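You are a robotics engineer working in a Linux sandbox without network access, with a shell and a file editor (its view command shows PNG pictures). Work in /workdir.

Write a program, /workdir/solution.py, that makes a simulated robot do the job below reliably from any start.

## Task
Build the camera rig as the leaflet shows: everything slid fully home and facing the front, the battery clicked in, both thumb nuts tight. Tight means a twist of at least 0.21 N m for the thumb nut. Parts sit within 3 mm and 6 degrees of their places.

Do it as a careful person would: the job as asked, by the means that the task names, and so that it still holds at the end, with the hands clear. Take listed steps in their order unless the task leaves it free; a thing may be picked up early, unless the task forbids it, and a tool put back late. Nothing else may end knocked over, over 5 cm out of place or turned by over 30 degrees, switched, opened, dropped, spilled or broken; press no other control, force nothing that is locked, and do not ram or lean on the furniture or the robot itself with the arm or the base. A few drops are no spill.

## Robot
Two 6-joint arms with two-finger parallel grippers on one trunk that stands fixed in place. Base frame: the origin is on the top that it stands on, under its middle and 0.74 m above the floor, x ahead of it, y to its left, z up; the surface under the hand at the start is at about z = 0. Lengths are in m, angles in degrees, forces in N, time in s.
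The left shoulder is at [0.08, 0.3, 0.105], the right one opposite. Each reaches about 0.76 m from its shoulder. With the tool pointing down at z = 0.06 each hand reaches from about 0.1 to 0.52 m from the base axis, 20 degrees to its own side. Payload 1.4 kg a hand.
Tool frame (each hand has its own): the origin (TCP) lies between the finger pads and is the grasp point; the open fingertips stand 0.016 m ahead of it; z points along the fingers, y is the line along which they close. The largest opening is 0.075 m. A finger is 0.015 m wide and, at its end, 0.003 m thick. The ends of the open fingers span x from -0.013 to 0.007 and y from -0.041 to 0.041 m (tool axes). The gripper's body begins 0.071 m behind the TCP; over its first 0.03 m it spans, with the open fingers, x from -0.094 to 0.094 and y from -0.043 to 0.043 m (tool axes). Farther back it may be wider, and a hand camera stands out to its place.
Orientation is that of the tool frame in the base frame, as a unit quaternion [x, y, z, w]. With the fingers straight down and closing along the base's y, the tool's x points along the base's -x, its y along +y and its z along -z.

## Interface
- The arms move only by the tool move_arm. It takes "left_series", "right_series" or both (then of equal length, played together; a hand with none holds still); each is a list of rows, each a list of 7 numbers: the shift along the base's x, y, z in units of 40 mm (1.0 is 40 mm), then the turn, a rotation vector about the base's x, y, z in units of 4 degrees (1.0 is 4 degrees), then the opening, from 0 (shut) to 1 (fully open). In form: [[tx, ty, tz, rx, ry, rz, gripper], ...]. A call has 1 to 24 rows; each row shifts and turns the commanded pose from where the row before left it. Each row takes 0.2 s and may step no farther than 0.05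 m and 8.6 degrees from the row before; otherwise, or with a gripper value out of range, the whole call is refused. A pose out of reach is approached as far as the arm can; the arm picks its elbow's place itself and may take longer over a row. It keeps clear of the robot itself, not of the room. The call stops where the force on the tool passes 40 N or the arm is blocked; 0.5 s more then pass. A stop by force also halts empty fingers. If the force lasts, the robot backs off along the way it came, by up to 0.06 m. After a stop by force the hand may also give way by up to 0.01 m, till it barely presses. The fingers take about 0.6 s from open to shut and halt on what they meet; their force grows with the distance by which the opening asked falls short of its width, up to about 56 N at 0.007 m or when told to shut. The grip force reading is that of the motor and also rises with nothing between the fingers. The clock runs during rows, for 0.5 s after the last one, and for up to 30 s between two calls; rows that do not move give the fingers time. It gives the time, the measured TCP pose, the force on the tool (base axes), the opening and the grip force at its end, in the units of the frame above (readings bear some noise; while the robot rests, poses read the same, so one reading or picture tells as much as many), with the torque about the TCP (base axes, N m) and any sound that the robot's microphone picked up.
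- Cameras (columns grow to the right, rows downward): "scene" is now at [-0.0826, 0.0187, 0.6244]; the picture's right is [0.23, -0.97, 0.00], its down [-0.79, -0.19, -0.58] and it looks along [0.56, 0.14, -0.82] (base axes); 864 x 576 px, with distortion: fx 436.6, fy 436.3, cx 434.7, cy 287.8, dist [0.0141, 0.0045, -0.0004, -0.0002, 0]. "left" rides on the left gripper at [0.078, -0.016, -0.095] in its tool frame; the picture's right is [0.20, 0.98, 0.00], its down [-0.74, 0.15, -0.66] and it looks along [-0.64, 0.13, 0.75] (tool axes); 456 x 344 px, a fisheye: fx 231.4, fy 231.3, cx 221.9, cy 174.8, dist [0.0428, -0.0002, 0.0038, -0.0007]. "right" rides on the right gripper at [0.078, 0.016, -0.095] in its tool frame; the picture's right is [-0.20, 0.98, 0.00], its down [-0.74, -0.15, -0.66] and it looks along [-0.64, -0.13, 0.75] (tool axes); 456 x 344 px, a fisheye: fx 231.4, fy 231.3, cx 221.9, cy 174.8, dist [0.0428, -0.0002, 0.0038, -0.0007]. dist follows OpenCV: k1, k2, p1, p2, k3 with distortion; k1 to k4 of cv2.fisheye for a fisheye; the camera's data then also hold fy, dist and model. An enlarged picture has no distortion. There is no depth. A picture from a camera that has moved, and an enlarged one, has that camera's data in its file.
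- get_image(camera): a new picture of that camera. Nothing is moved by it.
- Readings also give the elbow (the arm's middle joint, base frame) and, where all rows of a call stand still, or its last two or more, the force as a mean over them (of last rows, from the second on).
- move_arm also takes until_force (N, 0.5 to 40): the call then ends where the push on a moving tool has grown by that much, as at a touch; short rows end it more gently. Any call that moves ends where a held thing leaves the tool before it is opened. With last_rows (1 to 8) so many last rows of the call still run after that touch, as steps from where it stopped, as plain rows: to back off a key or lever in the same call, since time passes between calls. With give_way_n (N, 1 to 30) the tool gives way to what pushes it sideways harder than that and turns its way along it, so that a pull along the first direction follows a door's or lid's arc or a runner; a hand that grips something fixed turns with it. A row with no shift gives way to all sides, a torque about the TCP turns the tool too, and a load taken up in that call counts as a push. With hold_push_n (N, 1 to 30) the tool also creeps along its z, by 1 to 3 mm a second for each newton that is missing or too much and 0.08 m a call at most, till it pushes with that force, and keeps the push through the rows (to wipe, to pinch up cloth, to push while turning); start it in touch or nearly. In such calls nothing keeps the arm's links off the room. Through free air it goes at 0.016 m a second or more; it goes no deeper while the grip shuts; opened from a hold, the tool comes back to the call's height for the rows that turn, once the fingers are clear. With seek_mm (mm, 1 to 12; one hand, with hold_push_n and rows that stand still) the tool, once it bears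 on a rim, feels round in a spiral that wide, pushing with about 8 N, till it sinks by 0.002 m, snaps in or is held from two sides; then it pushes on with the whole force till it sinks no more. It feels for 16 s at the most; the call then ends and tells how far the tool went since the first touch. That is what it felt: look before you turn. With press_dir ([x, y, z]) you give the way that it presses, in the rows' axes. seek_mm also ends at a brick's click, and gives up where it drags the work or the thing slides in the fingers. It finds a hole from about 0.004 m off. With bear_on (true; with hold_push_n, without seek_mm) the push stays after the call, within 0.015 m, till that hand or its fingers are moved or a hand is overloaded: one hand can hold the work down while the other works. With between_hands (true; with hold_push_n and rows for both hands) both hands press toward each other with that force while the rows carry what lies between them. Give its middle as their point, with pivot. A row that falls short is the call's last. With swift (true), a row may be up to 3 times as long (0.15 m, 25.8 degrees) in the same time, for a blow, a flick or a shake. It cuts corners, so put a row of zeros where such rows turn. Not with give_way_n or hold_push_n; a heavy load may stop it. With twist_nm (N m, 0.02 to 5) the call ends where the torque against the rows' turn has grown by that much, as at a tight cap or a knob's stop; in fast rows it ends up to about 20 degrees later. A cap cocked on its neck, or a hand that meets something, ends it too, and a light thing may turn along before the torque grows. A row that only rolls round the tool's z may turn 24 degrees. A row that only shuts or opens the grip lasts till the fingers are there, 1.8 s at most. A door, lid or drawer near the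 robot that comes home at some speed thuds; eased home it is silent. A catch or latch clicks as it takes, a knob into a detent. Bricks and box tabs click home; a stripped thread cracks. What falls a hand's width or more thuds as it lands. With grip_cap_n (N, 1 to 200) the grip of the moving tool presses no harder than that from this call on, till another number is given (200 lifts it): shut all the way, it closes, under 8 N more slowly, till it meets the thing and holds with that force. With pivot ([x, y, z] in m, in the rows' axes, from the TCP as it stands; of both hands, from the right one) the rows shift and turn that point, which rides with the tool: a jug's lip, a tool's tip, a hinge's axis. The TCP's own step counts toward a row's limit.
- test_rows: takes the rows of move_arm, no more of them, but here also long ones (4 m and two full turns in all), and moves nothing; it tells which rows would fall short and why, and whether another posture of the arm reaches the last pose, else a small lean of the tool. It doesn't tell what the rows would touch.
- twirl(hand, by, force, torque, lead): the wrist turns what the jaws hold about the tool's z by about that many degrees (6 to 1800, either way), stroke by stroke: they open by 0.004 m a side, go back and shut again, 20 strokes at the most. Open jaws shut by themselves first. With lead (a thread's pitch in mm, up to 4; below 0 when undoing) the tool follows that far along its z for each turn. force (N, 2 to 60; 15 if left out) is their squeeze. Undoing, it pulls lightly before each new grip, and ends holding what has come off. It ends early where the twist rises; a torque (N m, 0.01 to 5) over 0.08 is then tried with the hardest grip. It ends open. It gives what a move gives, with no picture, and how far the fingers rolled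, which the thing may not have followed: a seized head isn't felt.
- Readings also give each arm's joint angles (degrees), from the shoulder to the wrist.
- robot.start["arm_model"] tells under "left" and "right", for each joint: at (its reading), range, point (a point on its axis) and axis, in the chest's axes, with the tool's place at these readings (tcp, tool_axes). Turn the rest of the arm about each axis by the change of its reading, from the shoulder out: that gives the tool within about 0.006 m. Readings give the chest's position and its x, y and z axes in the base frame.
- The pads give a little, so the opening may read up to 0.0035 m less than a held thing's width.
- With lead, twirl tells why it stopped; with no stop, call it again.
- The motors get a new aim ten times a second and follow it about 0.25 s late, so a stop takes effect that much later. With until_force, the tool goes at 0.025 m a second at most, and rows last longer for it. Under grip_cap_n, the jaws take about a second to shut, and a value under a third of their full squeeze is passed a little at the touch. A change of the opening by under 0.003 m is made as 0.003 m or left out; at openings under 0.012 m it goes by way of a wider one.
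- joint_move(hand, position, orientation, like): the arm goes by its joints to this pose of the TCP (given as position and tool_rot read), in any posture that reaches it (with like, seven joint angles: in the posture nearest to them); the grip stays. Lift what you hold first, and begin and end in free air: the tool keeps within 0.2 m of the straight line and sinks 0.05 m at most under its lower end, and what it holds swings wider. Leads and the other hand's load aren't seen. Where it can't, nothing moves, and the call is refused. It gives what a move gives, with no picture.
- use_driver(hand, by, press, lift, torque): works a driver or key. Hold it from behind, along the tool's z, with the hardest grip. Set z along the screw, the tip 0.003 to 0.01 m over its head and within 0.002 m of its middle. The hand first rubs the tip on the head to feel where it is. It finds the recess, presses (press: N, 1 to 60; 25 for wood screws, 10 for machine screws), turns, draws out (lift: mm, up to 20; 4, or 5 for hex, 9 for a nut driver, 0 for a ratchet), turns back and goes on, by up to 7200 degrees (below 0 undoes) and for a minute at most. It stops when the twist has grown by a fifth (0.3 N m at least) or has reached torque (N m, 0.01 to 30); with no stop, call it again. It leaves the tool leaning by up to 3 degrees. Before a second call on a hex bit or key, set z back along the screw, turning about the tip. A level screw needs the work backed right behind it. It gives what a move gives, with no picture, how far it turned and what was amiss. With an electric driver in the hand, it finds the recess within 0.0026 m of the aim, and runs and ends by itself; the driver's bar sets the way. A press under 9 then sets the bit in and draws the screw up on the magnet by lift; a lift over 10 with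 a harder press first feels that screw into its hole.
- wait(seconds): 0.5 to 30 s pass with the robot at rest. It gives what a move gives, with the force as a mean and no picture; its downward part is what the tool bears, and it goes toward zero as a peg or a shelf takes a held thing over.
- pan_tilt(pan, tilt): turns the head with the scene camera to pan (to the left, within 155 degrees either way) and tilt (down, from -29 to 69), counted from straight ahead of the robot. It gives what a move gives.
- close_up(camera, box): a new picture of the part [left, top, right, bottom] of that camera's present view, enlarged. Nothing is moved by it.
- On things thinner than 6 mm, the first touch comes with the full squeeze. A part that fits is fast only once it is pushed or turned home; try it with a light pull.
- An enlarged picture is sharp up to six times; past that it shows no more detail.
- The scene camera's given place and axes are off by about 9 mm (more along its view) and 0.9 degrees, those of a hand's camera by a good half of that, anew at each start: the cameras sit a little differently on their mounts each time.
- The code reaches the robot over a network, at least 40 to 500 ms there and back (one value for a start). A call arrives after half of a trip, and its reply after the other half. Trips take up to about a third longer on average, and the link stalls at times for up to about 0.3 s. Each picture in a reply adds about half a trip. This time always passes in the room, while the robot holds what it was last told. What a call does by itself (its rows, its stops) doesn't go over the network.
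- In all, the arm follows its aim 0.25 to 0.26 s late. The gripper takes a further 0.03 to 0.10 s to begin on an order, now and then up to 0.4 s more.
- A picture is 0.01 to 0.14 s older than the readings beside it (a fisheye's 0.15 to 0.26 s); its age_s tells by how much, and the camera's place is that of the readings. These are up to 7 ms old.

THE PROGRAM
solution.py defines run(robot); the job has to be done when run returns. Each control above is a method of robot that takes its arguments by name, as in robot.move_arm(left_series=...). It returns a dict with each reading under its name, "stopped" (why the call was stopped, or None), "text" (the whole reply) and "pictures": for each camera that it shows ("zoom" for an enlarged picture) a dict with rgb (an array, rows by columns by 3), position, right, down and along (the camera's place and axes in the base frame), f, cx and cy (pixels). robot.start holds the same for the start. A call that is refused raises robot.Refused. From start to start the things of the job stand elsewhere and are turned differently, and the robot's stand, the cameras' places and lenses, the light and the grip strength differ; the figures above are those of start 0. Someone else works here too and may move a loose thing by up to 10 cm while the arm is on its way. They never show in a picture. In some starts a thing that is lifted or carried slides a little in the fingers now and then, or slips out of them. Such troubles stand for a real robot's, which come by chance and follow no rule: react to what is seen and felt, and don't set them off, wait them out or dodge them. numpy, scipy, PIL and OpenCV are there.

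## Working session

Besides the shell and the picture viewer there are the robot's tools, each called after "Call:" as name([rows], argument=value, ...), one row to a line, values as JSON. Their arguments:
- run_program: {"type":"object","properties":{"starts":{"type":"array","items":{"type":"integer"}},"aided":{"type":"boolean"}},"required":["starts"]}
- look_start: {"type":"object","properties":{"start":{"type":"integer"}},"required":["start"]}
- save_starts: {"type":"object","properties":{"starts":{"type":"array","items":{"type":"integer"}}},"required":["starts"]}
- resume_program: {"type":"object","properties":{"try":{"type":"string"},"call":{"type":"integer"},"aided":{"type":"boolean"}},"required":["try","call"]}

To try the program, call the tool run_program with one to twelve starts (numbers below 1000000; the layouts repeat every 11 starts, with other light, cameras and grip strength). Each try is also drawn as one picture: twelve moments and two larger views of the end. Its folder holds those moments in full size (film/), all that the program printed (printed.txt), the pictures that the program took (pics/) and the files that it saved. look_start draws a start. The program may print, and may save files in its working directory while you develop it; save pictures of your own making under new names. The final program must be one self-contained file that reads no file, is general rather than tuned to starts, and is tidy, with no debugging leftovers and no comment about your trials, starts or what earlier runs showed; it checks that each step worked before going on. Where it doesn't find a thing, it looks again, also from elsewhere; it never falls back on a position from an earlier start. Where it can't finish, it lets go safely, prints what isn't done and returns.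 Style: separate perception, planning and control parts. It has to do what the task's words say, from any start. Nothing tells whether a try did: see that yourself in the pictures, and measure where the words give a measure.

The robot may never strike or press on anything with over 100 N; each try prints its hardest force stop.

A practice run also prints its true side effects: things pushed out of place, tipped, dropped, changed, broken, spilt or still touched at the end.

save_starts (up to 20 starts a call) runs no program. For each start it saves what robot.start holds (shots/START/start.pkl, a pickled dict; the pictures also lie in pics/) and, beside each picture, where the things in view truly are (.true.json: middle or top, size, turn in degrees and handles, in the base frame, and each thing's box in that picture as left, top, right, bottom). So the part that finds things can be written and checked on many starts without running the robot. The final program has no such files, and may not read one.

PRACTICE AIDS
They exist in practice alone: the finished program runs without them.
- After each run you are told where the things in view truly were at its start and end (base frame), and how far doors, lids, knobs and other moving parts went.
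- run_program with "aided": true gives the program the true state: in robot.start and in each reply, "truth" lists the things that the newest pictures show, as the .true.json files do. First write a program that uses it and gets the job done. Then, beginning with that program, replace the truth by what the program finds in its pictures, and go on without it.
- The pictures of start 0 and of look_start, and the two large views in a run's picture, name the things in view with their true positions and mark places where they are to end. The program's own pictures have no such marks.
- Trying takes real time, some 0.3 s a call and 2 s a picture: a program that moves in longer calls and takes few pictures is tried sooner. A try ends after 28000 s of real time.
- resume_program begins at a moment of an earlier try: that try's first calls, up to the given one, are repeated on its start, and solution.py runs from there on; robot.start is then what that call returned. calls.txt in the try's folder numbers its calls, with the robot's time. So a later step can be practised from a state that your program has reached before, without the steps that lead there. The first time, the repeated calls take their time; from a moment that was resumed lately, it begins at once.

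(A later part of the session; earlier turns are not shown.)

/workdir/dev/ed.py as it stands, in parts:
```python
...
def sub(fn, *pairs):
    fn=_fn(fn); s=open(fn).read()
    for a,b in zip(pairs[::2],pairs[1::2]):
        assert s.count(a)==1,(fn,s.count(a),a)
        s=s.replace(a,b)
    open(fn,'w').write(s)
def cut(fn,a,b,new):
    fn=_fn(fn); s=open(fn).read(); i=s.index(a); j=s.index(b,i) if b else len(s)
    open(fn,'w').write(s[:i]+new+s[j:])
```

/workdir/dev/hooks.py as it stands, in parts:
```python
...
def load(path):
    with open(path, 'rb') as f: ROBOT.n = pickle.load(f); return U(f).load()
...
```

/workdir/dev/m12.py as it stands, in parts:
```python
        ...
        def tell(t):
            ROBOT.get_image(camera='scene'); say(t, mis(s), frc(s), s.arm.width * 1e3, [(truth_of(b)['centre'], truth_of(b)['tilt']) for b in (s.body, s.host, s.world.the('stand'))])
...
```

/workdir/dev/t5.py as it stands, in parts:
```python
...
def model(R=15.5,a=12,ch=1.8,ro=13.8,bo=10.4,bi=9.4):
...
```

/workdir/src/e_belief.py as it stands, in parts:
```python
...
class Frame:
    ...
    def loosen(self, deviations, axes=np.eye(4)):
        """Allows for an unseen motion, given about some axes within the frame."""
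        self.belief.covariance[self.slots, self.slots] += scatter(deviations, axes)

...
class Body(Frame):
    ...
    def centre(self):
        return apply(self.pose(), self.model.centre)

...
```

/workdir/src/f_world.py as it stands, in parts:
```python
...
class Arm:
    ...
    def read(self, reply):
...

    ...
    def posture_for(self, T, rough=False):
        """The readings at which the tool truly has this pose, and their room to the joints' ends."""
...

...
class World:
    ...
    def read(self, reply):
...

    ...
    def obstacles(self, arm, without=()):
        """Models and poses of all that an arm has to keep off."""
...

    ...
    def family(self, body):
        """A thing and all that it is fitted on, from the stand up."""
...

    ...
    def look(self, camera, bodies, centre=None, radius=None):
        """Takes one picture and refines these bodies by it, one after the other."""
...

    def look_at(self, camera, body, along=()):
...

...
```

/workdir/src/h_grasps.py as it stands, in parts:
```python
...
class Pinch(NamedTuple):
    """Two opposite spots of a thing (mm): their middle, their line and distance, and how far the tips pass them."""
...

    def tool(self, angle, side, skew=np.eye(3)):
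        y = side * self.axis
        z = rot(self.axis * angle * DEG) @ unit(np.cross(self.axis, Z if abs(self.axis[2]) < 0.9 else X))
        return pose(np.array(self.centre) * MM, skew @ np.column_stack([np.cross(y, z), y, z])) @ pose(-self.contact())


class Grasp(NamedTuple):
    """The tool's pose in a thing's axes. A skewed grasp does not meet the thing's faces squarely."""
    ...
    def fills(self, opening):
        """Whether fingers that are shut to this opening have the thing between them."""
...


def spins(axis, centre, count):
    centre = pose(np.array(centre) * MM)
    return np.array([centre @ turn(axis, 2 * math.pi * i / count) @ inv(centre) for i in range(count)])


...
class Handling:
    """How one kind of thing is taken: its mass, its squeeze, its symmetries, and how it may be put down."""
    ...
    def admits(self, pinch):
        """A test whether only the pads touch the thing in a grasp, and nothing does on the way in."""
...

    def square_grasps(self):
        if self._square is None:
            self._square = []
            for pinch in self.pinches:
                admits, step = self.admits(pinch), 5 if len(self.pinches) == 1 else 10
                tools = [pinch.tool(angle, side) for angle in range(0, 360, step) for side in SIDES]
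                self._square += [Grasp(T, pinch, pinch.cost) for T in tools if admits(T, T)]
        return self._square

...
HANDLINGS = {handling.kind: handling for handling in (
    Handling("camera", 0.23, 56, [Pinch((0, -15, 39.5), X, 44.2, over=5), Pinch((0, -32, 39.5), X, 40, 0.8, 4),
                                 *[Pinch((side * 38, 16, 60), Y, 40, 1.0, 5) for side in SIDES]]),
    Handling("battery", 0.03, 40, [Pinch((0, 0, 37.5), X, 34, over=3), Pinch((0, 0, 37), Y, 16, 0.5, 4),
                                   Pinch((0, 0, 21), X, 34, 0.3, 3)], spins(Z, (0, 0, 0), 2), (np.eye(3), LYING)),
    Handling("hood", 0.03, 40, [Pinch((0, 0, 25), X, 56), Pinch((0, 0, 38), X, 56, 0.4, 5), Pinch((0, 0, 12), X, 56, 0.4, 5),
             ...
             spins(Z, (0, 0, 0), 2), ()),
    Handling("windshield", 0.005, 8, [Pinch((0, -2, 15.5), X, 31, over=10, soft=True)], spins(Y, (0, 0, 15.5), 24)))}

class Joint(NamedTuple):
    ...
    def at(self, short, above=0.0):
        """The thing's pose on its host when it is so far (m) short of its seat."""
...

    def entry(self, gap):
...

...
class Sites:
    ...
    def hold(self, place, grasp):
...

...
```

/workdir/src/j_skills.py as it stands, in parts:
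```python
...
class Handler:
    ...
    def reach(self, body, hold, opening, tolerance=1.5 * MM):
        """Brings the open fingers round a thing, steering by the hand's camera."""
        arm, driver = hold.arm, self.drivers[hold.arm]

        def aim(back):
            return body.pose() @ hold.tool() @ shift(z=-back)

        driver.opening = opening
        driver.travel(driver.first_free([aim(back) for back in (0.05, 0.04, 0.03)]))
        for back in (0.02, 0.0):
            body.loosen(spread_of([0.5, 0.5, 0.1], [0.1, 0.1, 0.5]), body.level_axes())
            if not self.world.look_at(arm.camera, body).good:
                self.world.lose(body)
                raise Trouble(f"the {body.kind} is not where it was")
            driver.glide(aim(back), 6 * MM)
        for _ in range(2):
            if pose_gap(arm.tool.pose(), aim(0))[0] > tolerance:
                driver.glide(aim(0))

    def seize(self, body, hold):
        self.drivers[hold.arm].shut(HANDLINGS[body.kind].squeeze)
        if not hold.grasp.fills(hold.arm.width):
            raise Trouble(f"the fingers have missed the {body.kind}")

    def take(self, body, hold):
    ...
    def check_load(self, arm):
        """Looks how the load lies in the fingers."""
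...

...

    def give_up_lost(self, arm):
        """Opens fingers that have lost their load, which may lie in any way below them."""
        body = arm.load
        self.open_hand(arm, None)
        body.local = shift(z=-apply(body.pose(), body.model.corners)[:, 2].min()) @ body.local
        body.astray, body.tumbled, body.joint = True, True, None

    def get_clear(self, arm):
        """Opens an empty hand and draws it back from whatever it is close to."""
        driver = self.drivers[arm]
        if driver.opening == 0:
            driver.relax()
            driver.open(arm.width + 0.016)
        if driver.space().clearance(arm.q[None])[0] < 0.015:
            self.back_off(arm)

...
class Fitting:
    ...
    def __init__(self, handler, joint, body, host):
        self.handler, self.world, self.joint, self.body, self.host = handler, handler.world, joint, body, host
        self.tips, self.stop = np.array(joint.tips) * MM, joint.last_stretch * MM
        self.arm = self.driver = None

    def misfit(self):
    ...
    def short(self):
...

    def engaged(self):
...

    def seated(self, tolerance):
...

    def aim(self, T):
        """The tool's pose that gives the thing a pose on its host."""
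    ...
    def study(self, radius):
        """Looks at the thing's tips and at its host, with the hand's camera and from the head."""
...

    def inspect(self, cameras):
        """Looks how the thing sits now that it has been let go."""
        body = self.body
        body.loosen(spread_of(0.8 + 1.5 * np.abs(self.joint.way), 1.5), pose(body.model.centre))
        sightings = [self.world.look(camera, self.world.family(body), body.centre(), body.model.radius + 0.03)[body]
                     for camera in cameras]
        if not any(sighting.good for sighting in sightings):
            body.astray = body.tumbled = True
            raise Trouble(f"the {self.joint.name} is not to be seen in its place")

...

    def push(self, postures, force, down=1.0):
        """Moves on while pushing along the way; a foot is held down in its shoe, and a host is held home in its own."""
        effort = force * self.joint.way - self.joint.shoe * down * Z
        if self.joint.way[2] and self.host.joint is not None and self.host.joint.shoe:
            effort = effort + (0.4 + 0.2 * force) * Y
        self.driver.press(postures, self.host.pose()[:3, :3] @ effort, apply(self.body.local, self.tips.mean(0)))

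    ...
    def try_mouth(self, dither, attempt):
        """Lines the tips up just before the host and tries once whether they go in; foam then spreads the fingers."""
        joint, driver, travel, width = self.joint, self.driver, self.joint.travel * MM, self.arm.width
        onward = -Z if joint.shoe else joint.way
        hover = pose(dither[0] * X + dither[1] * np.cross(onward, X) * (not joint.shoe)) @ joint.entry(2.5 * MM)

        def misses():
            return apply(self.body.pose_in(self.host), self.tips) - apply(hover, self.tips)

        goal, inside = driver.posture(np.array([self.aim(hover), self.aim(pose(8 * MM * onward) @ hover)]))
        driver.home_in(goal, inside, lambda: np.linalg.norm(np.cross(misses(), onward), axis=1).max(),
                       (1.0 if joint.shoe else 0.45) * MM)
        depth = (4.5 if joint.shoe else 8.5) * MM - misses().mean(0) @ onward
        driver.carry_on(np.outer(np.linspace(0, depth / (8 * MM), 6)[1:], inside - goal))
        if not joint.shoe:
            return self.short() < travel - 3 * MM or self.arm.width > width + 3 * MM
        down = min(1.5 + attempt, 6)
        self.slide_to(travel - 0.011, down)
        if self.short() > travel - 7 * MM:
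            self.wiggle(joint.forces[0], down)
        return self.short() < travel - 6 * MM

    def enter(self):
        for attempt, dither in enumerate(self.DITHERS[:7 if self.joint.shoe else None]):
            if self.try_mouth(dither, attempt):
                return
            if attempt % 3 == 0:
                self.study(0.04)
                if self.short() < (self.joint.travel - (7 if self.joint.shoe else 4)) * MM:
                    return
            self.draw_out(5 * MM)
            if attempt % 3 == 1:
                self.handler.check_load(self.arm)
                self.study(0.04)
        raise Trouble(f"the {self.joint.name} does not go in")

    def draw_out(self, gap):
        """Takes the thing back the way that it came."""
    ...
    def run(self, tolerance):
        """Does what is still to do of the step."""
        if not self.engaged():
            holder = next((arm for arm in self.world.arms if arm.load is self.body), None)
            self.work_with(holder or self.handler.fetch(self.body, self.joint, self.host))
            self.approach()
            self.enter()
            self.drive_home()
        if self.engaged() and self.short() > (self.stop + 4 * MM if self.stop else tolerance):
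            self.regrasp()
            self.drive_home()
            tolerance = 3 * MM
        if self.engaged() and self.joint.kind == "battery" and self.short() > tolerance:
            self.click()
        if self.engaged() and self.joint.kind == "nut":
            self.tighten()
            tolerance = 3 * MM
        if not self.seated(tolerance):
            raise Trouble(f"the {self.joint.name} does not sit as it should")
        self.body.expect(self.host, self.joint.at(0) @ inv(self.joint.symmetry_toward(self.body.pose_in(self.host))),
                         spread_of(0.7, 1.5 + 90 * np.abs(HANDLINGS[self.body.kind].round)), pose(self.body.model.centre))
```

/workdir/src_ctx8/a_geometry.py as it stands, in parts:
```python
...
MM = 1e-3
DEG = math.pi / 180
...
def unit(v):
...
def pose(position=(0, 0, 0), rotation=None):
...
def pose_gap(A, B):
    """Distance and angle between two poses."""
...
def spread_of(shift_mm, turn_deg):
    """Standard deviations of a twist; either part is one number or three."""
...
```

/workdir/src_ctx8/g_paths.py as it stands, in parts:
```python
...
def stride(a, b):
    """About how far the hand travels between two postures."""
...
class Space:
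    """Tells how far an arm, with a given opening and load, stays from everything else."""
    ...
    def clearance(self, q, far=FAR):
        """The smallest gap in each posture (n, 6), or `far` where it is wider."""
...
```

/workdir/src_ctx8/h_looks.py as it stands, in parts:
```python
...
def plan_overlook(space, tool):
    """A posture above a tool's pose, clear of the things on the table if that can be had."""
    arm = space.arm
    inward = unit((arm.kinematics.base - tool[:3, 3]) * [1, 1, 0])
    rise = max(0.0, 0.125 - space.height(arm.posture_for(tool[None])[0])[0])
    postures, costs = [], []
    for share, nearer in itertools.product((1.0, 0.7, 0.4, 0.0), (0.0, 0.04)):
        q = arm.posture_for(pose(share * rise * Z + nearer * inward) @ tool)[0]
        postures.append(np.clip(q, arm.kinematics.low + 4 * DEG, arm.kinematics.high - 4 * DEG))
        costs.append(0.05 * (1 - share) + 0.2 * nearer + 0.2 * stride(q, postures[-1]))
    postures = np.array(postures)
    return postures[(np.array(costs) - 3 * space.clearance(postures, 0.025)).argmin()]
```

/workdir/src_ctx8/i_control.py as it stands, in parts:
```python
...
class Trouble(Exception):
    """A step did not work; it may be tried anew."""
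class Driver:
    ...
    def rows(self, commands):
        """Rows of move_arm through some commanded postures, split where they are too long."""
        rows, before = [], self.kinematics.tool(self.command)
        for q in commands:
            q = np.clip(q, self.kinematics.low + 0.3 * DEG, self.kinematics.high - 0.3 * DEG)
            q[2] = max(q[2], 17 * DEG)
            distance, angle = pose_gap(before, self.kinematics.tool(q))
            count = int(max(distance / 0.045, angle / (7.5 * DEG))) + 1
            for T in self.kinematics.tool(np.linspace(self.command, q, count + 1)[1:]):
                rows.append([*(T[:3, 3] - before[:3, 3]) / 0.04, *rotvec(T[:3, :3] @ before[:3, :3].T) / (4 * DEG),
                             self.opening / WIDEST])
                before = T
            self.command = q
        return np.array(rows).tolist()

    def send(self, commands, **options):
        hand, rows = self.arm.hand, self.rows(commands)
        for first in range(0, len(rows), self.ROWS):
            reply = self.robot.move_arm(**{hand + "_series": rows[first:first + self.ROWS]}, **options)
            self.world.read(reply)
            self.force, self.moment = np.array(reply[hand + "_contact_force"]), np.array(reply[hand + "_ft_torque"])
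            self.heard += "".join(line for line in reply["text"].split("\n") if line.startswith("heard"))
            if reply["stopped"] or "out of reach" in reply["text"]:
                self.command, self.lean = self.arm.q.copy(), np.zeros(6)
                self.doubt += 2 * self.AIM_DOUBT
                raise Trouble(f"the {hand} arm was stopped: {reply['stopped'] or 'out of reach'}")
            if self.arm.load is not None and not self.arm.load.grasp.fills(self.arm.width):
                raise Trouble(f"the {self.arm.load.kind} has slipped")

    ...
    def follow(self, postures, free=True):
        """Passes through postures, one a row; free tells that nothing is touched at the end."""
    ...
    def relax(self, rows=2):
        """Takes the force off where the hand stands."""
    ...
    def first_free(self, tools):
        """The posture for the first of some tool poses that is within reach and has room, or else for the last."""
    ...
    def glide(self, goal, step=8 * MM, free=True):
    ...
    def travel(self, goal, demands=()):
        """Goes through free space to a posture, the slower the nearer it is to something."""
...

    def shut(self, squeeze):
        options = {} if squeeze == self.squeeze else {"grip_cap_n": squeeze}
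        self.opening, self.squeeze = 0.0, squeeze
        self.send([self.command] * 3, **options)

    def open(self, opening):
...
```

View /workdir/runs/046_start106/film.png

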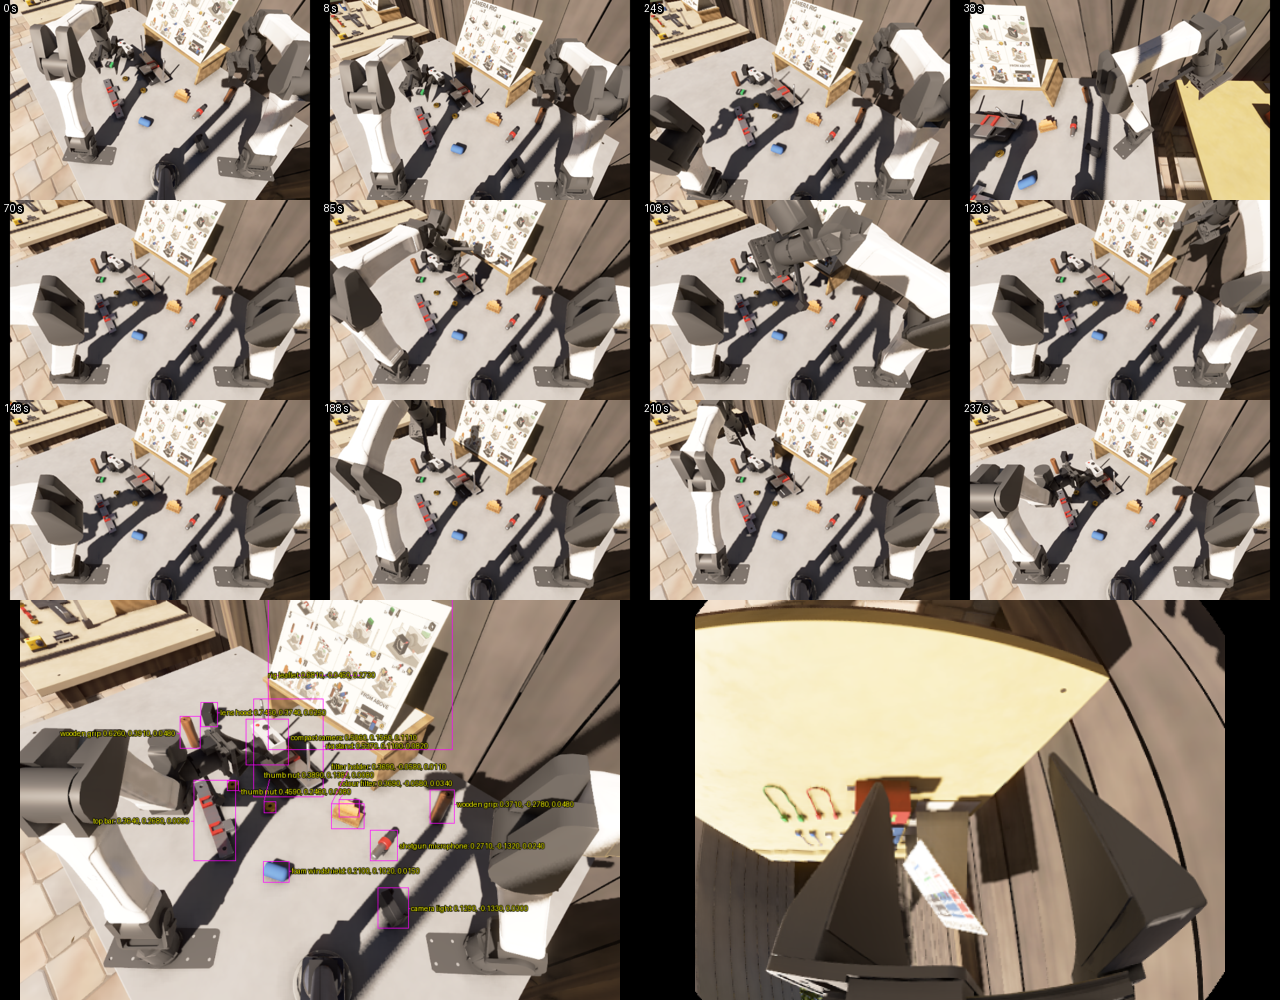

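```bash
cd /workdir && sed -n '/^81 .*plan_leg/,$p' runs/046_start106/log.txt | cut -c1-170 | head -60; sed -n 80,107p runs/046_start106/calls.txt; cat dev/c1.py | head -30
```

```text
81   plan_leg camera l(-38, 16, 60)50deg cost 7.1 put [ 0.27 -0.  ]
83 TROUBLE the left arm has met something
83 ===== camera cpu 39 08:33:42
84   plan_leg camera l(-38, 16, 60)50deg cost 7.5 put [0.1  0.12]
85 TROUBLE the left arm has met something
85 ===== camera cpu 39 08:33:44
86   plan_leg camera l(-38, 16, 60)50deg cost 7.5 put [ 0.27 -0.  ]
87 TROUBLE the left arm has met something
87 ===== camera cpu 40 08:33:47
88   plan_leg camera l(0, -32, 39.5)60deg cost 4.6 seat
91      see l grip 1.07 243mm [1.8 -0.8 0.4 0.1 -0.1 1.4] 
91      see l camera 1.04 987mm [3.0 -1.6 0.5 -0.3 -0.0 -0.8] 
91      see l hood 0.94 110mm [-0.3 2.2 -0.1 -0.0 0.0 -0.1] WIDE
91   overlook True
93      see l camera 1.27 850mm [0.9 -0.6 -0.6 -0.2 -0.1 -0.6] 
95      see l camera 1.29 761mm [0.8 0.1 0.0 0.0 -0.1 -0.1] 
96   reach [-0.0 -0.8 -0.7 0.1 0.1 0.2]
97   seize 40.0/40 55.8
99      see l camera 1.12 728mm [0.0 -3.6 -3.9 -7.3 -2.4 2.2] 
99   check_load [0.2 -0.2 -1.4 1.2 -7.4 2.1]
102      see l camera 0.90 985mm [2.6 -13.6 -7.3 -19.7 -4.3 0.2] WIDE
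102   check_load [2.7 -0.3 -1.5 0.5 -27.4 3.3]
103      see l stand 1.00 2055mm [-0.6 0.2 1.6 0.1 0.1 0.0] 
103      see l camera 0.98 946mm [0.8 1.7 0.4 3.3 -0.9 0.1] WIDE
104      see l stand 1.03 1173mm [-0.3 -0.2 0.5 0.0 -0.0 0.3] 
104      see l camera 1.05 877mm [0.4 0.2 0.3 0.2 -1.2 0.7] 
105      see s stand 1.07 1426mm [-0.3 -1.3 0.1 -0.3 -0.2 0.4] 
105      see s camera 1.09 1165mm [0.2 -0.8 -0.1 -0.0 -0.9 0.8] 
106 TROUBLE the left arm has met something
106 ===== camera cpu 43 08:34:15
106 FINISHED [] cpu 43 08:34:15
80 180.7 s get_image
81 180.9 s close_up
82 187.8 s move_arm
83 191.7 s move_arm
84 193.9 s move_arm
85 196.3 s move_arm
86 198.5 s move_arm
87 201.2 s move_arm
88 203.3 s move_arm
89 209.9 s move_arm
90 213.6 s move_arm
91 213.8 s get_image
92 216.8 s move_arm
93 217.0 s close_up
94 219.2 s move_arm
95 219.4 s close_up
96 221.2 s move_arm
97 222.7 s move_arm
98 224.6 s move_arm
99 224.8 s close_up
100 230.7 s move_arm
101 231.8 s move_arm
102 232.0 s close_up
103 232.4 s get_image
104 232.9 s close_up
105 233.4 s close_up
106 236.5 s move_arm
import sys; sys.path.insert(0,'/workdir/dev')
exec(open('dev/env.py').read())
import pickle, json
CFG={}; LAYOUTS=json.load(open('dev/layouts.json'))
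os.chdir('/tmp'); exec(open('/workdir/dev/hooks.py').read()); os.chdir('/workdir')
class Dummy: start=None; Refused=Exception
ROBOT=Counted(Dummy())
CFG['draw']=0
def pic_of(d): return dict(d['pic'],rgb=cv2.imdecode(d['pic']['jpg'],1))
def offline(run):
    S,D=pickle.load(open(f'runs/{run}/data.pkl','rb')); r=Dummy(); r.start=S; return Counted(r),D
def set_arms(w,d):
    for a,q,p in zip(w.arms,d['q'],d['play']):
        a.tool.fade(stride(a.q,q)); a.links.read(q); a.links.play=p; a.q=q
RUNS=[f'033_start{n}' for n in [110,*range(100,110),9]]
```

```bash
cd /workdir && for r in runs/0[345]*; do [ -f $r/log.txt ] && awk -v r=$r '/plan_leg/{p=$3" "$4" "$5" "$6; n=0} /check_load/{ if (p ~ /^camera|^bar|^light|^micro/) {n++; print r, p, $0}}' $r/log.txt; done | sed -E 's/runs\///; s/ +/ /g' | awk '{print}' | cut -c1-120 | head -90
```

```text
032_start9 camera l(0, -15, 39.5)50deg 23 check_load [0.2 0.1 0.1 0.0 -0.3 -0.4]
032_start9 camera l(0, -15, 39.5)50deg 26 check_load [0.4 0.1 -0.1 0.0 -0.3 -0.4]
037_start100 camera l(0, -32, 39.5)20deg 109 check_load [-0.2 -0.0 0.2 -0.1 -0.0 -0.6]
037_start100 camera l(0, -32, 39.5)20deg 112 check_load [-0.2 -0.1 0.2 0.0 -0.3 -0.6]
037_start102 camera l(0, -15, 39.5)40deg 117 check_load [-0.8 -0.0 -0.0 -0.1 -0.7 -0.3]
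037_start102 camera l(0, -15, 39.5)40deg 120 check_load [-1.1 -0.0 0.2 -0.1 -0.4 -0.1]
037_start105 camera l(0, -15, 39.5)40deg 96 check_load [0.1 -0.0 -1.6 -0.1 0.2 0.1]
037_start105 camera l(0, -15, 39.5)40deg 99 check_load [0.0 -0.0 -1.5 -0.2 0.1 0.1]
037_start105 bar l(45, -16, 7.5)20deg 383 check_load [0.3 0.1 1.4 0.2 0.1 -0.2]
037_start105 bar l(45, -16, 7.5)20deg 386 check_load [0.2 0.2 1.2 0.1 -0.7 -0.2]
037_start110 camera l(38, 16, 60)20deg 81 check_load [1.7 0.0 2.8 -0.1 -0.0 0.2]
037_start110 camera l(38, 16, 60)20deg 84 check_load [1.7 0.0 2.8 -0.1 0.1 0.2]
037_start110 camera l(0, -15, 39.5)50deg 105 check_load [0.9 0.0 0.1 -0.1 -0.6 -0.0]
037_start110 camera l(0, -15, 39.5)50deg 108 check_load [0.9 0.0 0.1 -0.2 -0.6 -0.1]
046_start104 camera l(0, -15, 39.5)40deg 119 check_load [1.6 0.0 -0.5 0.1 -0.3 0.4]
046_start104 camera l(0, -15, 39.5)40deg 123 check_load [1.5 0.0 -0.4 0.1 -0.2 0.5]
046_start104 bar l(0, 11, 7.5)0deg 334 check_load [0.4 0.1 -0.9 -0.2 0.1 -0.2]
046_start104 bar l(0, 11, 7.5)0deg 337 check_load [0.4 0.2 -1.0 0.1 0.1 -0.2]
046_start104 bar l(45, -16, 7.5)20deg 356 check_load [0.3 0.1 0.7 0.1 -0.2 0.3]
046_start104 bar l(45, -16, 7.5)20deg 359 check_load [0.1 0.2 0.8 0.0 0.1 0.1]
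046_start104 light l(0, 0, 30)10deg 697 check_load [-1.1 -0.0 0.3 -0.2 -0.1 0.1]
046_start104 light l(0, 0, 30)10deg 700 check_load [-1.3 -0.0 0.5 -0.2 0.4 0.1]
046_start104 light l(0, 0, 30)50deg 720 check_load [1.4 0.0 0.5 -0.1 1.2 -0.1]
046_start104 light l(0, 0, 30)50deg 723 check_load [1.5 0.1 0.5 -0.1 1.1 -0.1]
046_start104 microphone l(0, 6.4, 34)0deg 754 check_load [0.6 -0.0 -1.2 0.0 0.3 0.2]
046_start104 microphone l(0, 6.4, 34)0deg 756 check_load [0.6 -0.0 -1.1 0.0 0.2 0.1]
046_start104 microphone l(0, 6.4, 34)50deg 778 check_load [1.6 0.1 0.2 -0.8 -0.1 1.3]
046_start104 microphone l(0, 6.4, 34)50deg 781 check_load [1.7 0.0 -0.0 -1.0 -0.1 1.5]
046_start105 camera l(0, -15, 39.5)40deg 103 check_load [2.2 -0.0 -0.3 -0.1 -0.6 -0.2]
046_start105 camera l(0, -15, 39.5)40deg 106 check_load [2.0 -0.0 -0.2 -0.1 -1.4 -0.2]
046_start105 bar l(45, -16, 7.5)20deg 330 check_load [1.1 0.2 1.1 0.1 -0.1 -0.0]
046_start105 bar l(45, -16, 7.5)20deg 333 check_load [1.0 0.2 1.0 0.1 -0.0 -0.0]
046_start105 light r(0, 0, 30)0deg 720 check_load [-0.4 -0.0 0.7 -0.0 -0.4 0.1]
046_start105 light r(0, 0, 30)0deg 724 check_load [0.8 -0.0 -4.3 -0.0 -0.0 -0.0]
046_start105 light l(0, 0, 30)50deg 749 check_load [-0.6 0.0 0.1 0.0 -1.0 -0.4]
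046_start105 light l(0, 0, 30)50deg 752 check_load [-0.6 0.1 0.2 -0.1 -1.0 -0.7]
046_start105 microphone l(0, 6.4, 34)30deg 780 check_load [-1.6 0.1 0.3 -0.2 -0.6 -0.1]
046_start105 microphone l(0, 6.4, 34)30deg 783 check_load [-1.6 0.0 0.4 -0.3 -0.5 0.1]
046_start106 camera l(0, -32, 39.5)60deg 99 check_load [0.2 -0.2 -1.4 1.2 -7.4 2.1]
046_start106 camera l(0, -32, 39.5)60deg 102 check_load [2.7 -0.3 -1.5 0.5 -27.4 3.3]
046_start107 camera r(0, -15, 39.5)50deg 87 check_load [1.3 0.1 0.8 -0.3 0.1 -0.1]
046_start107 camera r(0, -15, 39.5)50deg 90 check_load [1.3 0.1 0.9 -0.2 0.1 -0.1]
046_start107 bar r(0, 11, 7.5)20deg 383 check_load [-0.6 0.1 1.1 0.3 -0.7 -0.3]
046_start107 bar r(0, 11, 7.5)20deg 386 check_load [-0.8 0.1 1.1 0.3 -0.5 -0.3]
046_start107 light r(25, 0, 48)S55deg 796 check_load [2.1 0.3 -0.8 4.2 6.5 1.8]
046_start107 light r(25, 0, 48)S55deg 800 check_load [3.4 0.5 -3.3 2.9 6.3 3.4]
046_start107 light r(0, 0, 30)50deg 820 check_load [0.8 -0.1 -0.1 0.1 0.1 0.2]
046_start107 light r(0, 0, 30)50deg 823 check_load [0.8 -0.1 -0.1 0.3 0.2 0.3]
046_start107 microphone r(0, 6.4, 34)50deg 852 check_load [-1.2 0.1 0.3 -0.9 -0.2 0.6]
046_start107 microphone r(0, 6.4, 34)50deg 854 check_load [-1.3 0.1 0.4 -0.9 -0.4 0.5]
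```

```bash
cd /workdir && cat > dev/z1.py <<'E'
exec(open('dev/c1.py').read())
F=[]
with open('runs/046_start106/follow.pkl','rb') as f:
    while True:
        try: F.append(pickle.load(f))
        except EOFError: break
for d in F[-12:]: print(d['hand'], (d['q']/DEG).round(), (d['miss']/DEG).round(1), d['load'])
E
python3 dev/z1.py; sed -n 1,146p src/g_paths.py
```

```text
right [-110.  -25.  100.   75.   -0.   -0.] [-0.   0.1  0.  -0.1  0.1  0.2] None
left [ 11.  31.  57.  45. -13.  82.] [-0.3 -0.8  2.5 -1.8  0.3  0.1] None
left [111. -25. 100.  75.  -0.   1.] [-0.9 -0.3  0.2  0.2  0.2 -0.7] None
right [-13.  -6.  97.  69.  16. -18.] [-0.  -0.1  0.3  0.1 -0.1 -0.2] None
right [-110.  -25.  100.   75.    0.   -0.] [ 0.   0.2  0.2 -0.3 -0.3  0.1] None
left [-62.  22.  59.  76. -29.  50.] [ 0.   0.   0.1 -0.5 -0.2  0.3] None
left [-24. -32. 112.  74. -26.  52.] [ 0.   0.5 -0.2  0.2 -0.3 -0.2] None
left [ 15.  21.  86.  21. -40.  32.] [-0.  -0.1 -0.5  0.5 -0.4  0.4] None
left [ 15.  26. 101.   2. -41.  33.] [-0.1  0.8  0.4 -1.1 -0.1 -0.5] None
left [ 12.  31.  98.  -2. -40.  31.] [ 0.1  0.4 -0.6  0.3  0.1  0. ] None
left [ 11.  34.  95.  -3. -38.  30.] [ 0.1  0.2 -0.2 -0.1  0.  -0.2] None
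left [ -3.   1. 131. -16. -40.  24.] [ 0.1 -0.5  0.3  0.4  0.1 -0.1] camera


# =====================================================================================
# Planning: free space and paths
# =====================================================================================

LEVERS = np.array([0.5, 0.5, 0.42, 0.27, 0.2, 0.14])
FAR = 0.05


def stride(a, b):
    """About how far the hand travels between two postures."""
    return np.linalg.norm((b - a) * LEVERS, axis=-1)


def between(a, b, step):
    return a + np.linspace(0, 1, int(stride(a, b) / step) + 2)[:, None] * (b - a)


def distance_field(model, T):
    """The distance of points from a placed model; it is rough beyond `within`."""
    back = inv(T)

    def distance(points, within):
        local = apply(back, points)
        found = model.box_distance(local)
        near = found < within
        if near.any():
            found[near] = model.distance(local[near])
        return found

    return distance


class Space:
    """Tells how far an arm, with a given opening and load, stays from everything else."""

    def __init__(self, arm, obstacles, wall, opening, load=None):
        self.arm, self.wall = arm, wall
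        self.obstacles = [(distance_field(model, T), apply(T, model.centre), model.radius) for model, T in obstacles]
        parts = [(finger.skin(7 * MM) + side * opening / 2 * Y, 0.0) for side, finger in zip(SIDES, FINGERS)]
        parts.append((PALMS[arm.hand].skin(14 * MM), 4 * MM))
        if load is not None:
            parts.append((apply(load[1], load[0].skin(7 * MM)), 0.0))
        self.points = np.vstack([points for points, _ in parts])
        self.pads = np.concatenate([np.full(len(points), pad) for points, pad in parts])
        self.centres = (self.points.min(1) + self.points.max(1)) / 2
        self.radii = np.linalg.norm(self.points - self.centres[:, None], axis=2).max(1) + self.pads
        counts = (0, 6, 2, 6, 2, 2)
        self.bead_limb = np.repeat(np.arange(6), counts)
        self.bead_share = np.concatenate([(np.arange(n) + 1) / n for n in counts if n])[:, None]
        self.bead_radii = Kinematics.LIMB_RADII[self.bead_limb] + 5 * MM

    def narrow(self, gaps, tools, centres, distance):
        """Lowers the gaps to those that the hand and its load leave to a distance field."""
        rough = distance(centres, gaps.max() + self.radii) - self.radii
        postures, groups = np.nonzero(rough < gaps[:, None])
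        if len(postures):
            points = self.points[groups] @ tools[postures, :3, :3].transpose(0, 2, 1) + tools[postures, None, :3, 3]
            np.minimum.at(gaps, postures, distance(points, gaps.max() + 4 * MM).min(1) - self.pads[groups])

    def height(self, q):
        """About how far the hand and its load stay above the table."""
        tools = self.arm.true_tool(q)
        return (tools[:, 2, :3] @ self.centres.T - 0.5 * self.radii).min(1) + tools[:, 2, 3]

    def clearance(self, q, far=FAR):
        """The smallest gap in each posture (n, 6), or `far` where it is wider."""
        tools, read = self.arm.true_tool(q), self.arm.kinematics.tool(q)
        centres, read_centres = [self.centres @ T[:, :3, :3].transpose(0, 2, 1) + T[:, None, :3, 3] for T in (tools, read)]
        limbs = self.arm.kinematics.limbs(q)
        beads = limbs[:, self.bead_limb, 0] * (1 - self.bead_share) + limbs[:, self.bead_limb, 1] * self.bead_share
        everything = np.concatenate([beads, centres], 1).reshape(-1, 3)
        low, high = everything.min(0), everything.max(0)
        fields = [lambda points, _: points[..., 2], lambda points, _: points @ self.wall[:3] + self.wall[3]]
        fields += [field for field, middle, radius in self.obstacles
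                   if np.linalg.norm(middle - np.clip(middle, low, high)) < radius + far + 0.06]
        gaps = np.full(len(q), far)
        for distance in fields:
            np.minimum(gaps, (distance(beads, far + 0.06) - self.bead_radii).min(1), out=gaps)
            self.narrow(gaps, tools, centres, distance)
        for mount in MOUNTS:
            self.narrow(gaps, read, read_centres, distance_field(mount, np.eye(4)))
        for limb in (0, 1):
            start, along = limbs[:, None, limb, 0], limbs[:, None, limb, 1] - limbs[:, None, limb, 0]
            share = np.clip(((centres - start) * along).sum(2) / (along * along).sum(2), 0, 1)[..., None]
            own = np.linalg.norm(centres - start - share * along, axis=2) - Kinematics.LIMB_RADII[limb]
            np.minimum(gaps, (own - 0.7 * self.radii).min(1), out=gaps)
        return gaps


class Router:
    """Finds a way between two postures that keeps a gap to everything and a height above the table."""

    def __init__(self, space, start, goal, wanted, height):
        self.space, self.kinematics, self.wanted, self.height = space, space.arm.kinematics, wanted, height
        self.ends = np.array([start, goal])
        self.end_gaps, self.end_heights = space.clearance(self.ends), space.height(self.ends)
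        self.outreach = min(0.09, self.kinematics.outreach(self.ends).min() - 0.01)
        self.random = np.random.default_rng(1)

    def allowed(self, q):
        """Whether postures keep the gap and the height; both shrink toward the two ends to what these have."""
        away = stride(q[:, None], self.ends)
        gap = np.minimum(self.wanted, (np.minimum(self.end_gaps, 0.7 * self.end_gaps) - MM + 0.1 * away).min(1))
        height = np.minimum(self.height, (self.end_heights - 0.01 + 0.4 * away).min(1))
        return ((self.space.clearance(q, self.wanted + MM) > gap) & (self.space.height(q) > height)
                & (self.kinematics.outreach(q) > self.outreach))

    def free(self, a, b):
        return all(self.allowed(between(a, b, step)).all() for step in (0.08, 0.012))

    def stops(self, count, width):
        """Free postures: above and behind both ends, and all round the straight way."""
        tools = self.kinematics.tool(self.ends)[self.random.integers(0, 2, count)]
        up, back = self.random.uniform(0, 0.15, (2, count, 1))
        tools[:, :3, 3] += up * Z - back * tools[:, :3, 2]
        raised = self.kinematics.solve(tools)[0]
        along = self.ends[0] + self.random.uniform(-0.1, 1.1, (count, 1)) * (self.ends[1] - self.ends[0])
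        along += width * self.random.uniform(0, 1, (count, 1)) * (self.random.normal(size=(count, 6)) - [0, 0.8, 0, 0, 0, 0])
        q = np.clip(np.vstack([raised, along]), self.kinematics.low + 3 * DEG, self.kinematics.high - 3 * DEG)
        q = q[self.allowed(q)]
        return q[np.argsort(stride(q[:, None], self.ends).sum(1) * self.random.uniform(1, 1.3, len(q)))]

    def find(self):
        if self.free(*self.ends):
            return list(self.ends)
        trees = [[self.ends[0]]], [[self.ends[1]]]
        for width in (0.4, 0.7, 1.0, 1.4):
            for stop in self.stops(25, width):
                joined = []
                for tree in trees:
                    nearest = sorted(tree[1:], key=lambda way: stride(way[-1], stop))[:2]
                    way = next((way for way in tree[:1] + nearest if self.free(way[-1], stop)), None)
                    if way:
                        tree.append(way + [stop])
                        joined.append(way)
                if len(joined) == 2:
                    return self.shorten(joined[0] + [stop] + joined[1][::-1])
        return None

    def shorten(self, way):
        for i in range(len(way) - 2, 0, -1):
            if self.free(way[i - 1], way[i + 1]):
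                del way[i]
        return way
```

```bash
cd /workdir && sed -n '/^class Kinematics/,$p' src/a_geometry.py
```

```text
class Kinematics:
    """One arm. Its joints: swing, shoulder, elbow, wrist pitch, wrist yaw, roll (radians)."""

    UPPER = 0.264
    FORE = (0.245, 0.060)
    WRIST = 0.074
    TOOL = np.array([0.044, 0.0, 0.1663])
    SHOULDER_OUT = 0.02
    SHOULDER_HEIGHT = 0.105
    STIFFNESS = np.array([80.0, 80, 80, 5, 5, 5])
    LIMB_RADII = np.array([0.05, 0.045, 0.05, 0.04, 0.04, 0.036])

    def __init__(self, hand, model):
        self.sign = -1.0 if hand == "left" else 1.0
        self.base = np.array([model["point"][0][0], model["point"][0][1], 0.0])
        ends = [self.from_reading(end) for end in np.array(model["range"], float).T]
        self.low, self.high = np.minimum(*ends), np.maximum(*ends)

    def from_reading(self, angles):
        a = np.asarray(angles, float)
        return DEG * np.array([self.sign * a[0], a[1], a[3], a[4], self.sign * (90 - a[5]), self.sign * a[6]])

    def measure(self, angles, T):
        """Joint angles that suit both their own readings and that of the tool."""
        q, weights = self.from_reading(angles), 1 / spread_of(0.08, 0.07)
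        own, slopes = self.tool(q), self.jacobian(q) * weights[:, None]
        miss = np.concatenate([T[:3, 3] - own[:3, 3], rotvec(T[:3, :3] @ own[:3, :3].T)]) * weights
        return q + np.linalg.solve(slopes.T @ slopes + np.eye(6) / (0.04 * DEG) ** 2, slopes.T @ miss)

    def chain(self, q):
        """Joint points (..., 6, 3), joint axes (..., 6, 3) and tool pose (..., 4, 4)."""
        q = np.asarray(q, float)
        c, s = np.cos(q[..., 0]), np.sin(q[..., 0])
        out = np.stack([c, s, 0 * c], -1)
        side = np.stack([-s, c, 0 * c], -1)
        up = np.zeros_like(out) + Z

        def pitched(angle):
            return np.sin(angle)[..., None] * out + np.cos(angle)[..., None] * up

        def mix(angle, a, b):
            return np.cos(angle)[..., None] * a + np.sin(angle)[..., None] * b

        fore = q[..., 1] + q[..., 2]
        hand = fore + q[..., 3]
        base = np.zeros_like(out) + self.base
        shoulder = base + self.SHOULDER_OUT * out + self.SHOULDER_HEIGHT * up
        elbow = shoulder + self.UPPER * pitched(q[..., 1])
        wrist = elbow + self.FORE[0] * pitched(fore) + self.FORE[1] * pitched(fore - math.pi / 2)
        ahead, over = pitched(hand), pitched(hand - math.pi / 2)
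        centre = wrist + self.WRIST * ahead
        z = mix(q[..., 4], ahead, side)
        across = mix(q[..., 4], side, -ahead)
        x, y = mix(q[..., 5], -over, across), mix(q[..., 5], across, over)
        T = np.zeros(q.shape[:-1] + (4, 4))
        T[..., :3, 0], T[..., :3, 1], T[..., :3, 2] = x, y, z
        T[..., :3, 3] = centre + self.TOOL[0] * x + self.TOOL[2] * z
        T[..., 3, 3] = 1
        return (np.stack([base, shoulder, elbow, wrist, centre, centre], -2),
                np.stack([up, side, side, side, over, z], -2), T)

    def tool(self, q):
        return self.chain(q)[2]

    def outreach(self, q):
        """How far out from the swing's axis the wrist is; close to it, a pose does not tell the swing."""
        points, axes, _ = self.chain(q)
        return (np.cross(axes[..., 1, :], Z) * (points[..., 4, :] - self.base)).sum(-1)

    def limbs(self, q):
        """The links as rods: their ends (..., 6, 2, 3). LIMB_RADII holds their radii."""
        points, axes, _ = self.chain(q)
        base, shoulder, elbow, wrist, centre = np.moveaxis(points[..., :5, :], -2, 0)
        length, rise = self.FORE
        across = (rise * (wrist - elbow) + length * np.cross(wrist - elbow, axes[..., 2, :])) / (length ** 2 + rise ** 2)
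        crank, housing = elbow + rise * across, centre + 0.06 * axes[..., 4, :]
        ends = (base, shoulder), (shoulder, elbow), (elbow, crank), (crank, wrist), (wrist, housing), (housing, centre)
        return np.stack([np.stack(pair, -2) for pair in ends], -3)

    def jacobian(self, q):
        """Shift of the TCP and turn of the tool, in base axes, per radian of each joint."""
        points, axes, T = self.chain(q)
        return np.vstack([np.cross(axes, T[:3, 3] - points).T, axes.T])

    def solve(self, T):
        """Joint angles for tool poses (..., 4, 4), and how far (radians) they stay inside their ranges."""
        x, z = T[..., :3, 0], T[..., :3, 2]
        centre = T[..., :3, 3] - self.TOOL[0] * x - self.TOOL[2] * z - self.base
        swing = np.arctan2(centre[..., 1], centre[..., 0])
        out = np.stack([np.cos(swing), np.sin(swing), 0 * swing], -1)
        side = np.stack([-np.sin(swing), np.cos(swing), 0 * swing], -1)
        yaw = np.arcsin(np.clip((z * side).sum(-1), -1, 1))
        hand = (np.arctan2((z * out).sum(-1), z[..., 2]) + math.pi / 4) % (2 * math.pi) - math.pi / 4
        ahead = np.sin(hand)[..., None] * out + np.cos(hand)[..., None] * Z
        over = np.cross(ahead, side)
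        roll = np.arctan2((x * np.cross(over, z)).sum(-1), -(x * over).sum(-1))
        wrist = centre - self.WRIST * ahead
        r, h = (wrist * out).sum(-1) - self.SHOULDER_OUT, wrist[..., 2] - self.SHOULDER_HEIGHT
        fore, crank = math.hypot(*self.FORE), math.atan2(self.FORE[1], self.FORE[0])
        cosine = (r * r + h * h - self.UPPER ** 2 - fore ** 2) / (2 * self.UPPER * fore)
        bend = np.arccos(np.clip(cosine, -1, 1))
        shoulder = np.arctan2(r, h) - np.arctan2(fore * np.sin(bend), self.UPPER + fore * np.cos(bend))
        elbow = bend + crank
        q = np.stack([swing, shoulder, elbow, wrap(hand - shoulder - elbow), yaw, roll], -1)
        room = np.minimum(q - self.low, self.high - q).min(-1)
        return q, np.minimum(room, np.where(cosine < 1, bend / 2.5, 1 - cosine))

    def nearest(self, T, q):
        """Joint angles near q, within their ranges, that reach a pose's place and come closest to its turn."""
        def miss(angles):
            return pose_twist(inv(T) @ self.tool(angles)) * [1, 1, 1, 0.04, 0.04, 0.04]

        low, high = self.low + 2 * DEG, self.high - 2 * DEG
        return optimize.least_squares(miss, np.clip(q, low, high), bounds=(low, high), xtol=1e-4).x
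```

```bash
cd /workdir && rm -rf src_ctx9 && cp -r src src_ctx9 && cat dev/ed.py && cat > /tmp/e1.py <<'E'
exec(open('dev/ed.py').read())
sub('a_geometry', """        self.low, self.high = np.minimum(*ends), np.maximum(*ends)
""", """        self.low, self.high = np.minimum(*ends), np.maximum(*ends)
        self.low[2] = max(self.low[2], self.STRAIGHTEST)
""", """    SHOULDER_HEIGHT = 0.105
""", """    SHOULDER_HEIGHT = 0.105
    STRAIGHTEST = 17 * DEG
""")
sub('i_control', """            q[2] = max(q[2], 17 * DEG)
""", "",
"""                self.doubt += 2 * self.AIM_DOUBT
                raise Trouble(f"the {hand} arm was stopped: {reply['stopped'] or 'out of reach'}")
""", """                self.doubt += 2 * self.AIM_DOUBT
                if reply["stopped"] or rows[first + self.ROWS:]:
                    raise Trouble(f"the {hand} arm was stopped: {reply['stopped'] or 'out of reach'}")
""",
"""    def shut(self, squeeze):
        options = {} if squeeze == self.squeeze else {"grip_cap_n": squeeze}
        self.opening, self.squeeze = 0.0, squeeze
""", """    def shut(self, squeeze, opening=0.0):
        options = {} if squeeze == self.squeeze else {"grip_cap_n": squeeze}
        self.opening, self.squeeze = opening, squeeze
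""")
sub('h_looks', """(0.0, 0.04)):
        q = arm""", """(0.0, 0.04, 0.08)):
        q = arm""",
"""0.2 * nearer + 0.2 * stride(q, postures[-1]))""", """0.2 * nearer + 0.2 * stride(q, postures[-1]) + 0.3 * max(0.0, 35 * DEG - q[2]))""")
sub('h_grasps', """Pinch((0, -32, 39.5), X, 40, 0.8, 4)""", """Pinch((0, -32, 39.5), X, 40, 4.0, 4)""",
"""    def tool(self, angle, side, skew=np.eye(3)):""", """    def stop(self):
        \"\"\"The opening to shut to: foam is only just touched, so that it stays round.\"\"\"
        return (self.width - 2.6) * MM if self.soft else 0.0

    def tool(self, angle, side, skew=np.eye(3)):""",
"""                self._square += [Grasp(T, pinch, pinch.cost) for T in tools if admits(T, T)]
""", """                self._square += [Grasp(T, pinch, pinch.cost + pinch.soft * self.foreshortening(T)) for T in tools if admits(T, T)]
""",
"""    def square_grasps(self):""", """    def foreshortening(self, T):
        \"\"\"The cost of the hand's camera seeing a round thing end on.\"\"\"
        return 12 * max(0.0, abs(self.round @ T[:3, :3] @ HAND_VIEW) - 0.6)

    def square_grasps(self):""",
"""def spins(axis, centre, count):""", """HAND_VIEW = unit(np.array([-0.6, 0, 0.8]))


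def spins(axis, centre, count):""",
"""Handling("windshield", 0.005, 8,""", """Handling("windshield", 0.005, 6,""")
sub('j_skills',
"""                driver.glide(aim(0))

    def seize(self, body, hold):
        self.drivers[hold.arm].shut(HANDLINGS[body.kind].squeeze)
""", """                driver.glide(aim(0))
        if pose_gap(arm.tool.pose(), aim(0))[0] > 7 * MM:
            raise Trouble(f"the fingers do not get to the {body.kind}")

    def seize(self, body, hold):
        self.drivers[hold.arm].shut(HANDLINGS[body.kind].squeeze, hold.grasp.pinch.stop())
""",
"""    def give_up_lost(self, arm):""", """    def holds(self, arm):
        \"\"\"Whether a hand still has its load; fingers that stand at the width of foam are shut to tell.\"\"\"
        driver = self.drivers[arm]
        if driver.opening > 0:
            with contextlib.suppress(Trouble):
                driver.shut(driver.squeeze)
        return arm.load.grasp.fills(arm.width)

    def give_up_lost(self, arm):""",
"""        if driver.opening == 0:
            driver.relax()""", """        if driver.opening < 0.03:
            driver.relax()""")
cut('j_skills', "    def inspect(self, cameras):", "    def push(self, postures", '''    def sight(self, cameras):
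        """Looks how the thing sits on its host, and tells whether it has been seen there."""
        body = self.body
        body.loosen(spread_of(0.8 + 1.5 * np.abs(self.joint.way), 1.5), pose(body.model.centre))
        return any([self.world.look(camera, self.world.family(body), body.centre(), body.model.radius + 0.03)[body].good
                    for camera in cameras])

    def inspect(self, cameras):
        if not self.sight(cameras):
            self.body.astray = self.body.tumbled = True
            raise Trouble(f"the {self.joint.name} is not to be seen in its place")

    def has_shifted(self):
        """Whether a thing that had been fitted has left its seat; in doubt, a hand takes a closer look."""
        if self.sight([self.world.scene]) and self.seated(2 * MM):
            return False
        arm = self.handler.scout.look_at(self.body, self.world.arms, 0.25, 0.04, [self.world.scene.pose()[:3, 3]])
        if arm is not None:
            self.sight([arm.camera])
        return not self.seated(2 * MM)

    def check_room(self):
        """Makes sure that the hand can follow the thing all the way, as that lies in the fingers now."""
        q, room = self.arm.posture_for(np.array([self.aim(self.joint.entry(6 * MM)), self.aim(self.joint.at(self.stop))]))
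        space = Space(self.arm, self.world.obstacles(self.arm), self.world.wall, self.arm.width)
        if room.min() < -3 * DEG or space.clearance(q).min() < -5 * MM:
            raise Trouble(f"the {self.body.kind} has moved too far in the fingers")

    def approach(self):
        self.check_room()
        self.driver.travel(self.driver.first_free([self.aim(self.joint.entry(gap)) for gap in (0.022, 0.016, 0.01)]))
        self.handler.check_load(self.arm)
        self.world.look(self.arm.camera, self.world.family(self.host) + [self.body])
        self.study(0.06)
        self.check_room()
        self.driver.glide(self.aim(self.joint.entry(self.hover + 3.5 * MM)), 5 * MM)
        self.study(0.04)

''')
sub('j_skills',
"""        self.arm = self.driver = None
""", """        self.hover = (4.5 if joint.drag else 2.5) * MM
        self.arm = self.driver = None
""",
"""@ joint.entry(2.5 * MM)""", """@ joint.entry(self.hover)""",
"""        depth = (4.5 if joint.shoe else 8.5) * MM - misses()""", """        depth = self.hover + (2 if joint.shoe else 6) * MM - misses()""",
"""        if not joint.shoe:
            return self.short() < travel - 3 * MM or self.arm.width > width + 3 * MM
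""", """        if not joint.shoe:
            return self.arm.width > width + 0.7 * MM if joint.drag else self.short() < travel - 3 * MM
""",
"""            if attempt % 3 == 0:
                self.study(0.04)""", """            if attempt % 3 == 0 or self.joint.drag:
                self.study(0.04)""",
"""            self.draw_out(5 * MM)
            if attempt % 3 == 1:""", """            self.draw_out(self.hover + 2.5 * MM)
            if attempt % 3 == 1 or self.joint.drag:""",
"""        if self.engaged() and self.short() > (self.stop + 4 * MM if self.stop else tolerance):""",
"""        if self.engaged() and not self.seated(self.stop + 4 * MM if self.stop else tolerance):""")
E
python3 /tmp/e1.py && head -30 src/a_geometry.py && cat src/k_job.py | head -5 && grep -n "^class Job" src/*.py
```

```text
def _fn(fn): return fn if '/' in fn else f'src/{fn}.py'
def sub(fn, *pairs):
    fn=_fn(fn); s=open(fn).read()
    for a,b in zip(pairs[::2],pairs[1::2]):
        assert s.count(a)==1,(fn,s.count(a),a)
        s=s.replace(a,b)
    open(fn,'w').write(s)
def cut(fn,a,b,new):
    fn=_fn(fn); s=open(fn).read(); i=s.index(a); j=s.index(b,i) if b else len(s)
    open(fn,'w').write(s[:i]+new+s[j:])
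"""Builds the camera rig of the leaflet with a two-armed robot."""
import itertools
import math
from typing import NamedTuple

import cv2
import numpy as np
from scipy import ndimage, optimize
from scipy.spatial import ConvexHull
from scipy.spatial.transform import Rotation

# =====================================================================================
# Geometry and kinematics
# =====================================================================================

MM = 1e-3
DEG = math.pi / 180
X, Y, Z = np.eye(3)
HANDS = ("left", "right")


def unit(v):
    v = np.asarray(v, float)
    return v / (np.linalg.norm(v, axis=-1, keepdims=True) + 1e-12)


def rot(vector):
    """Rotation matrix of a rotation vector."""
    return cv2.Rodrigues(np.asarray(vector, float).reshape(3, 1))[0]



# =====================================================================================
# The job
# =====================================================================================
src/k_job.py:7:class Job:
```

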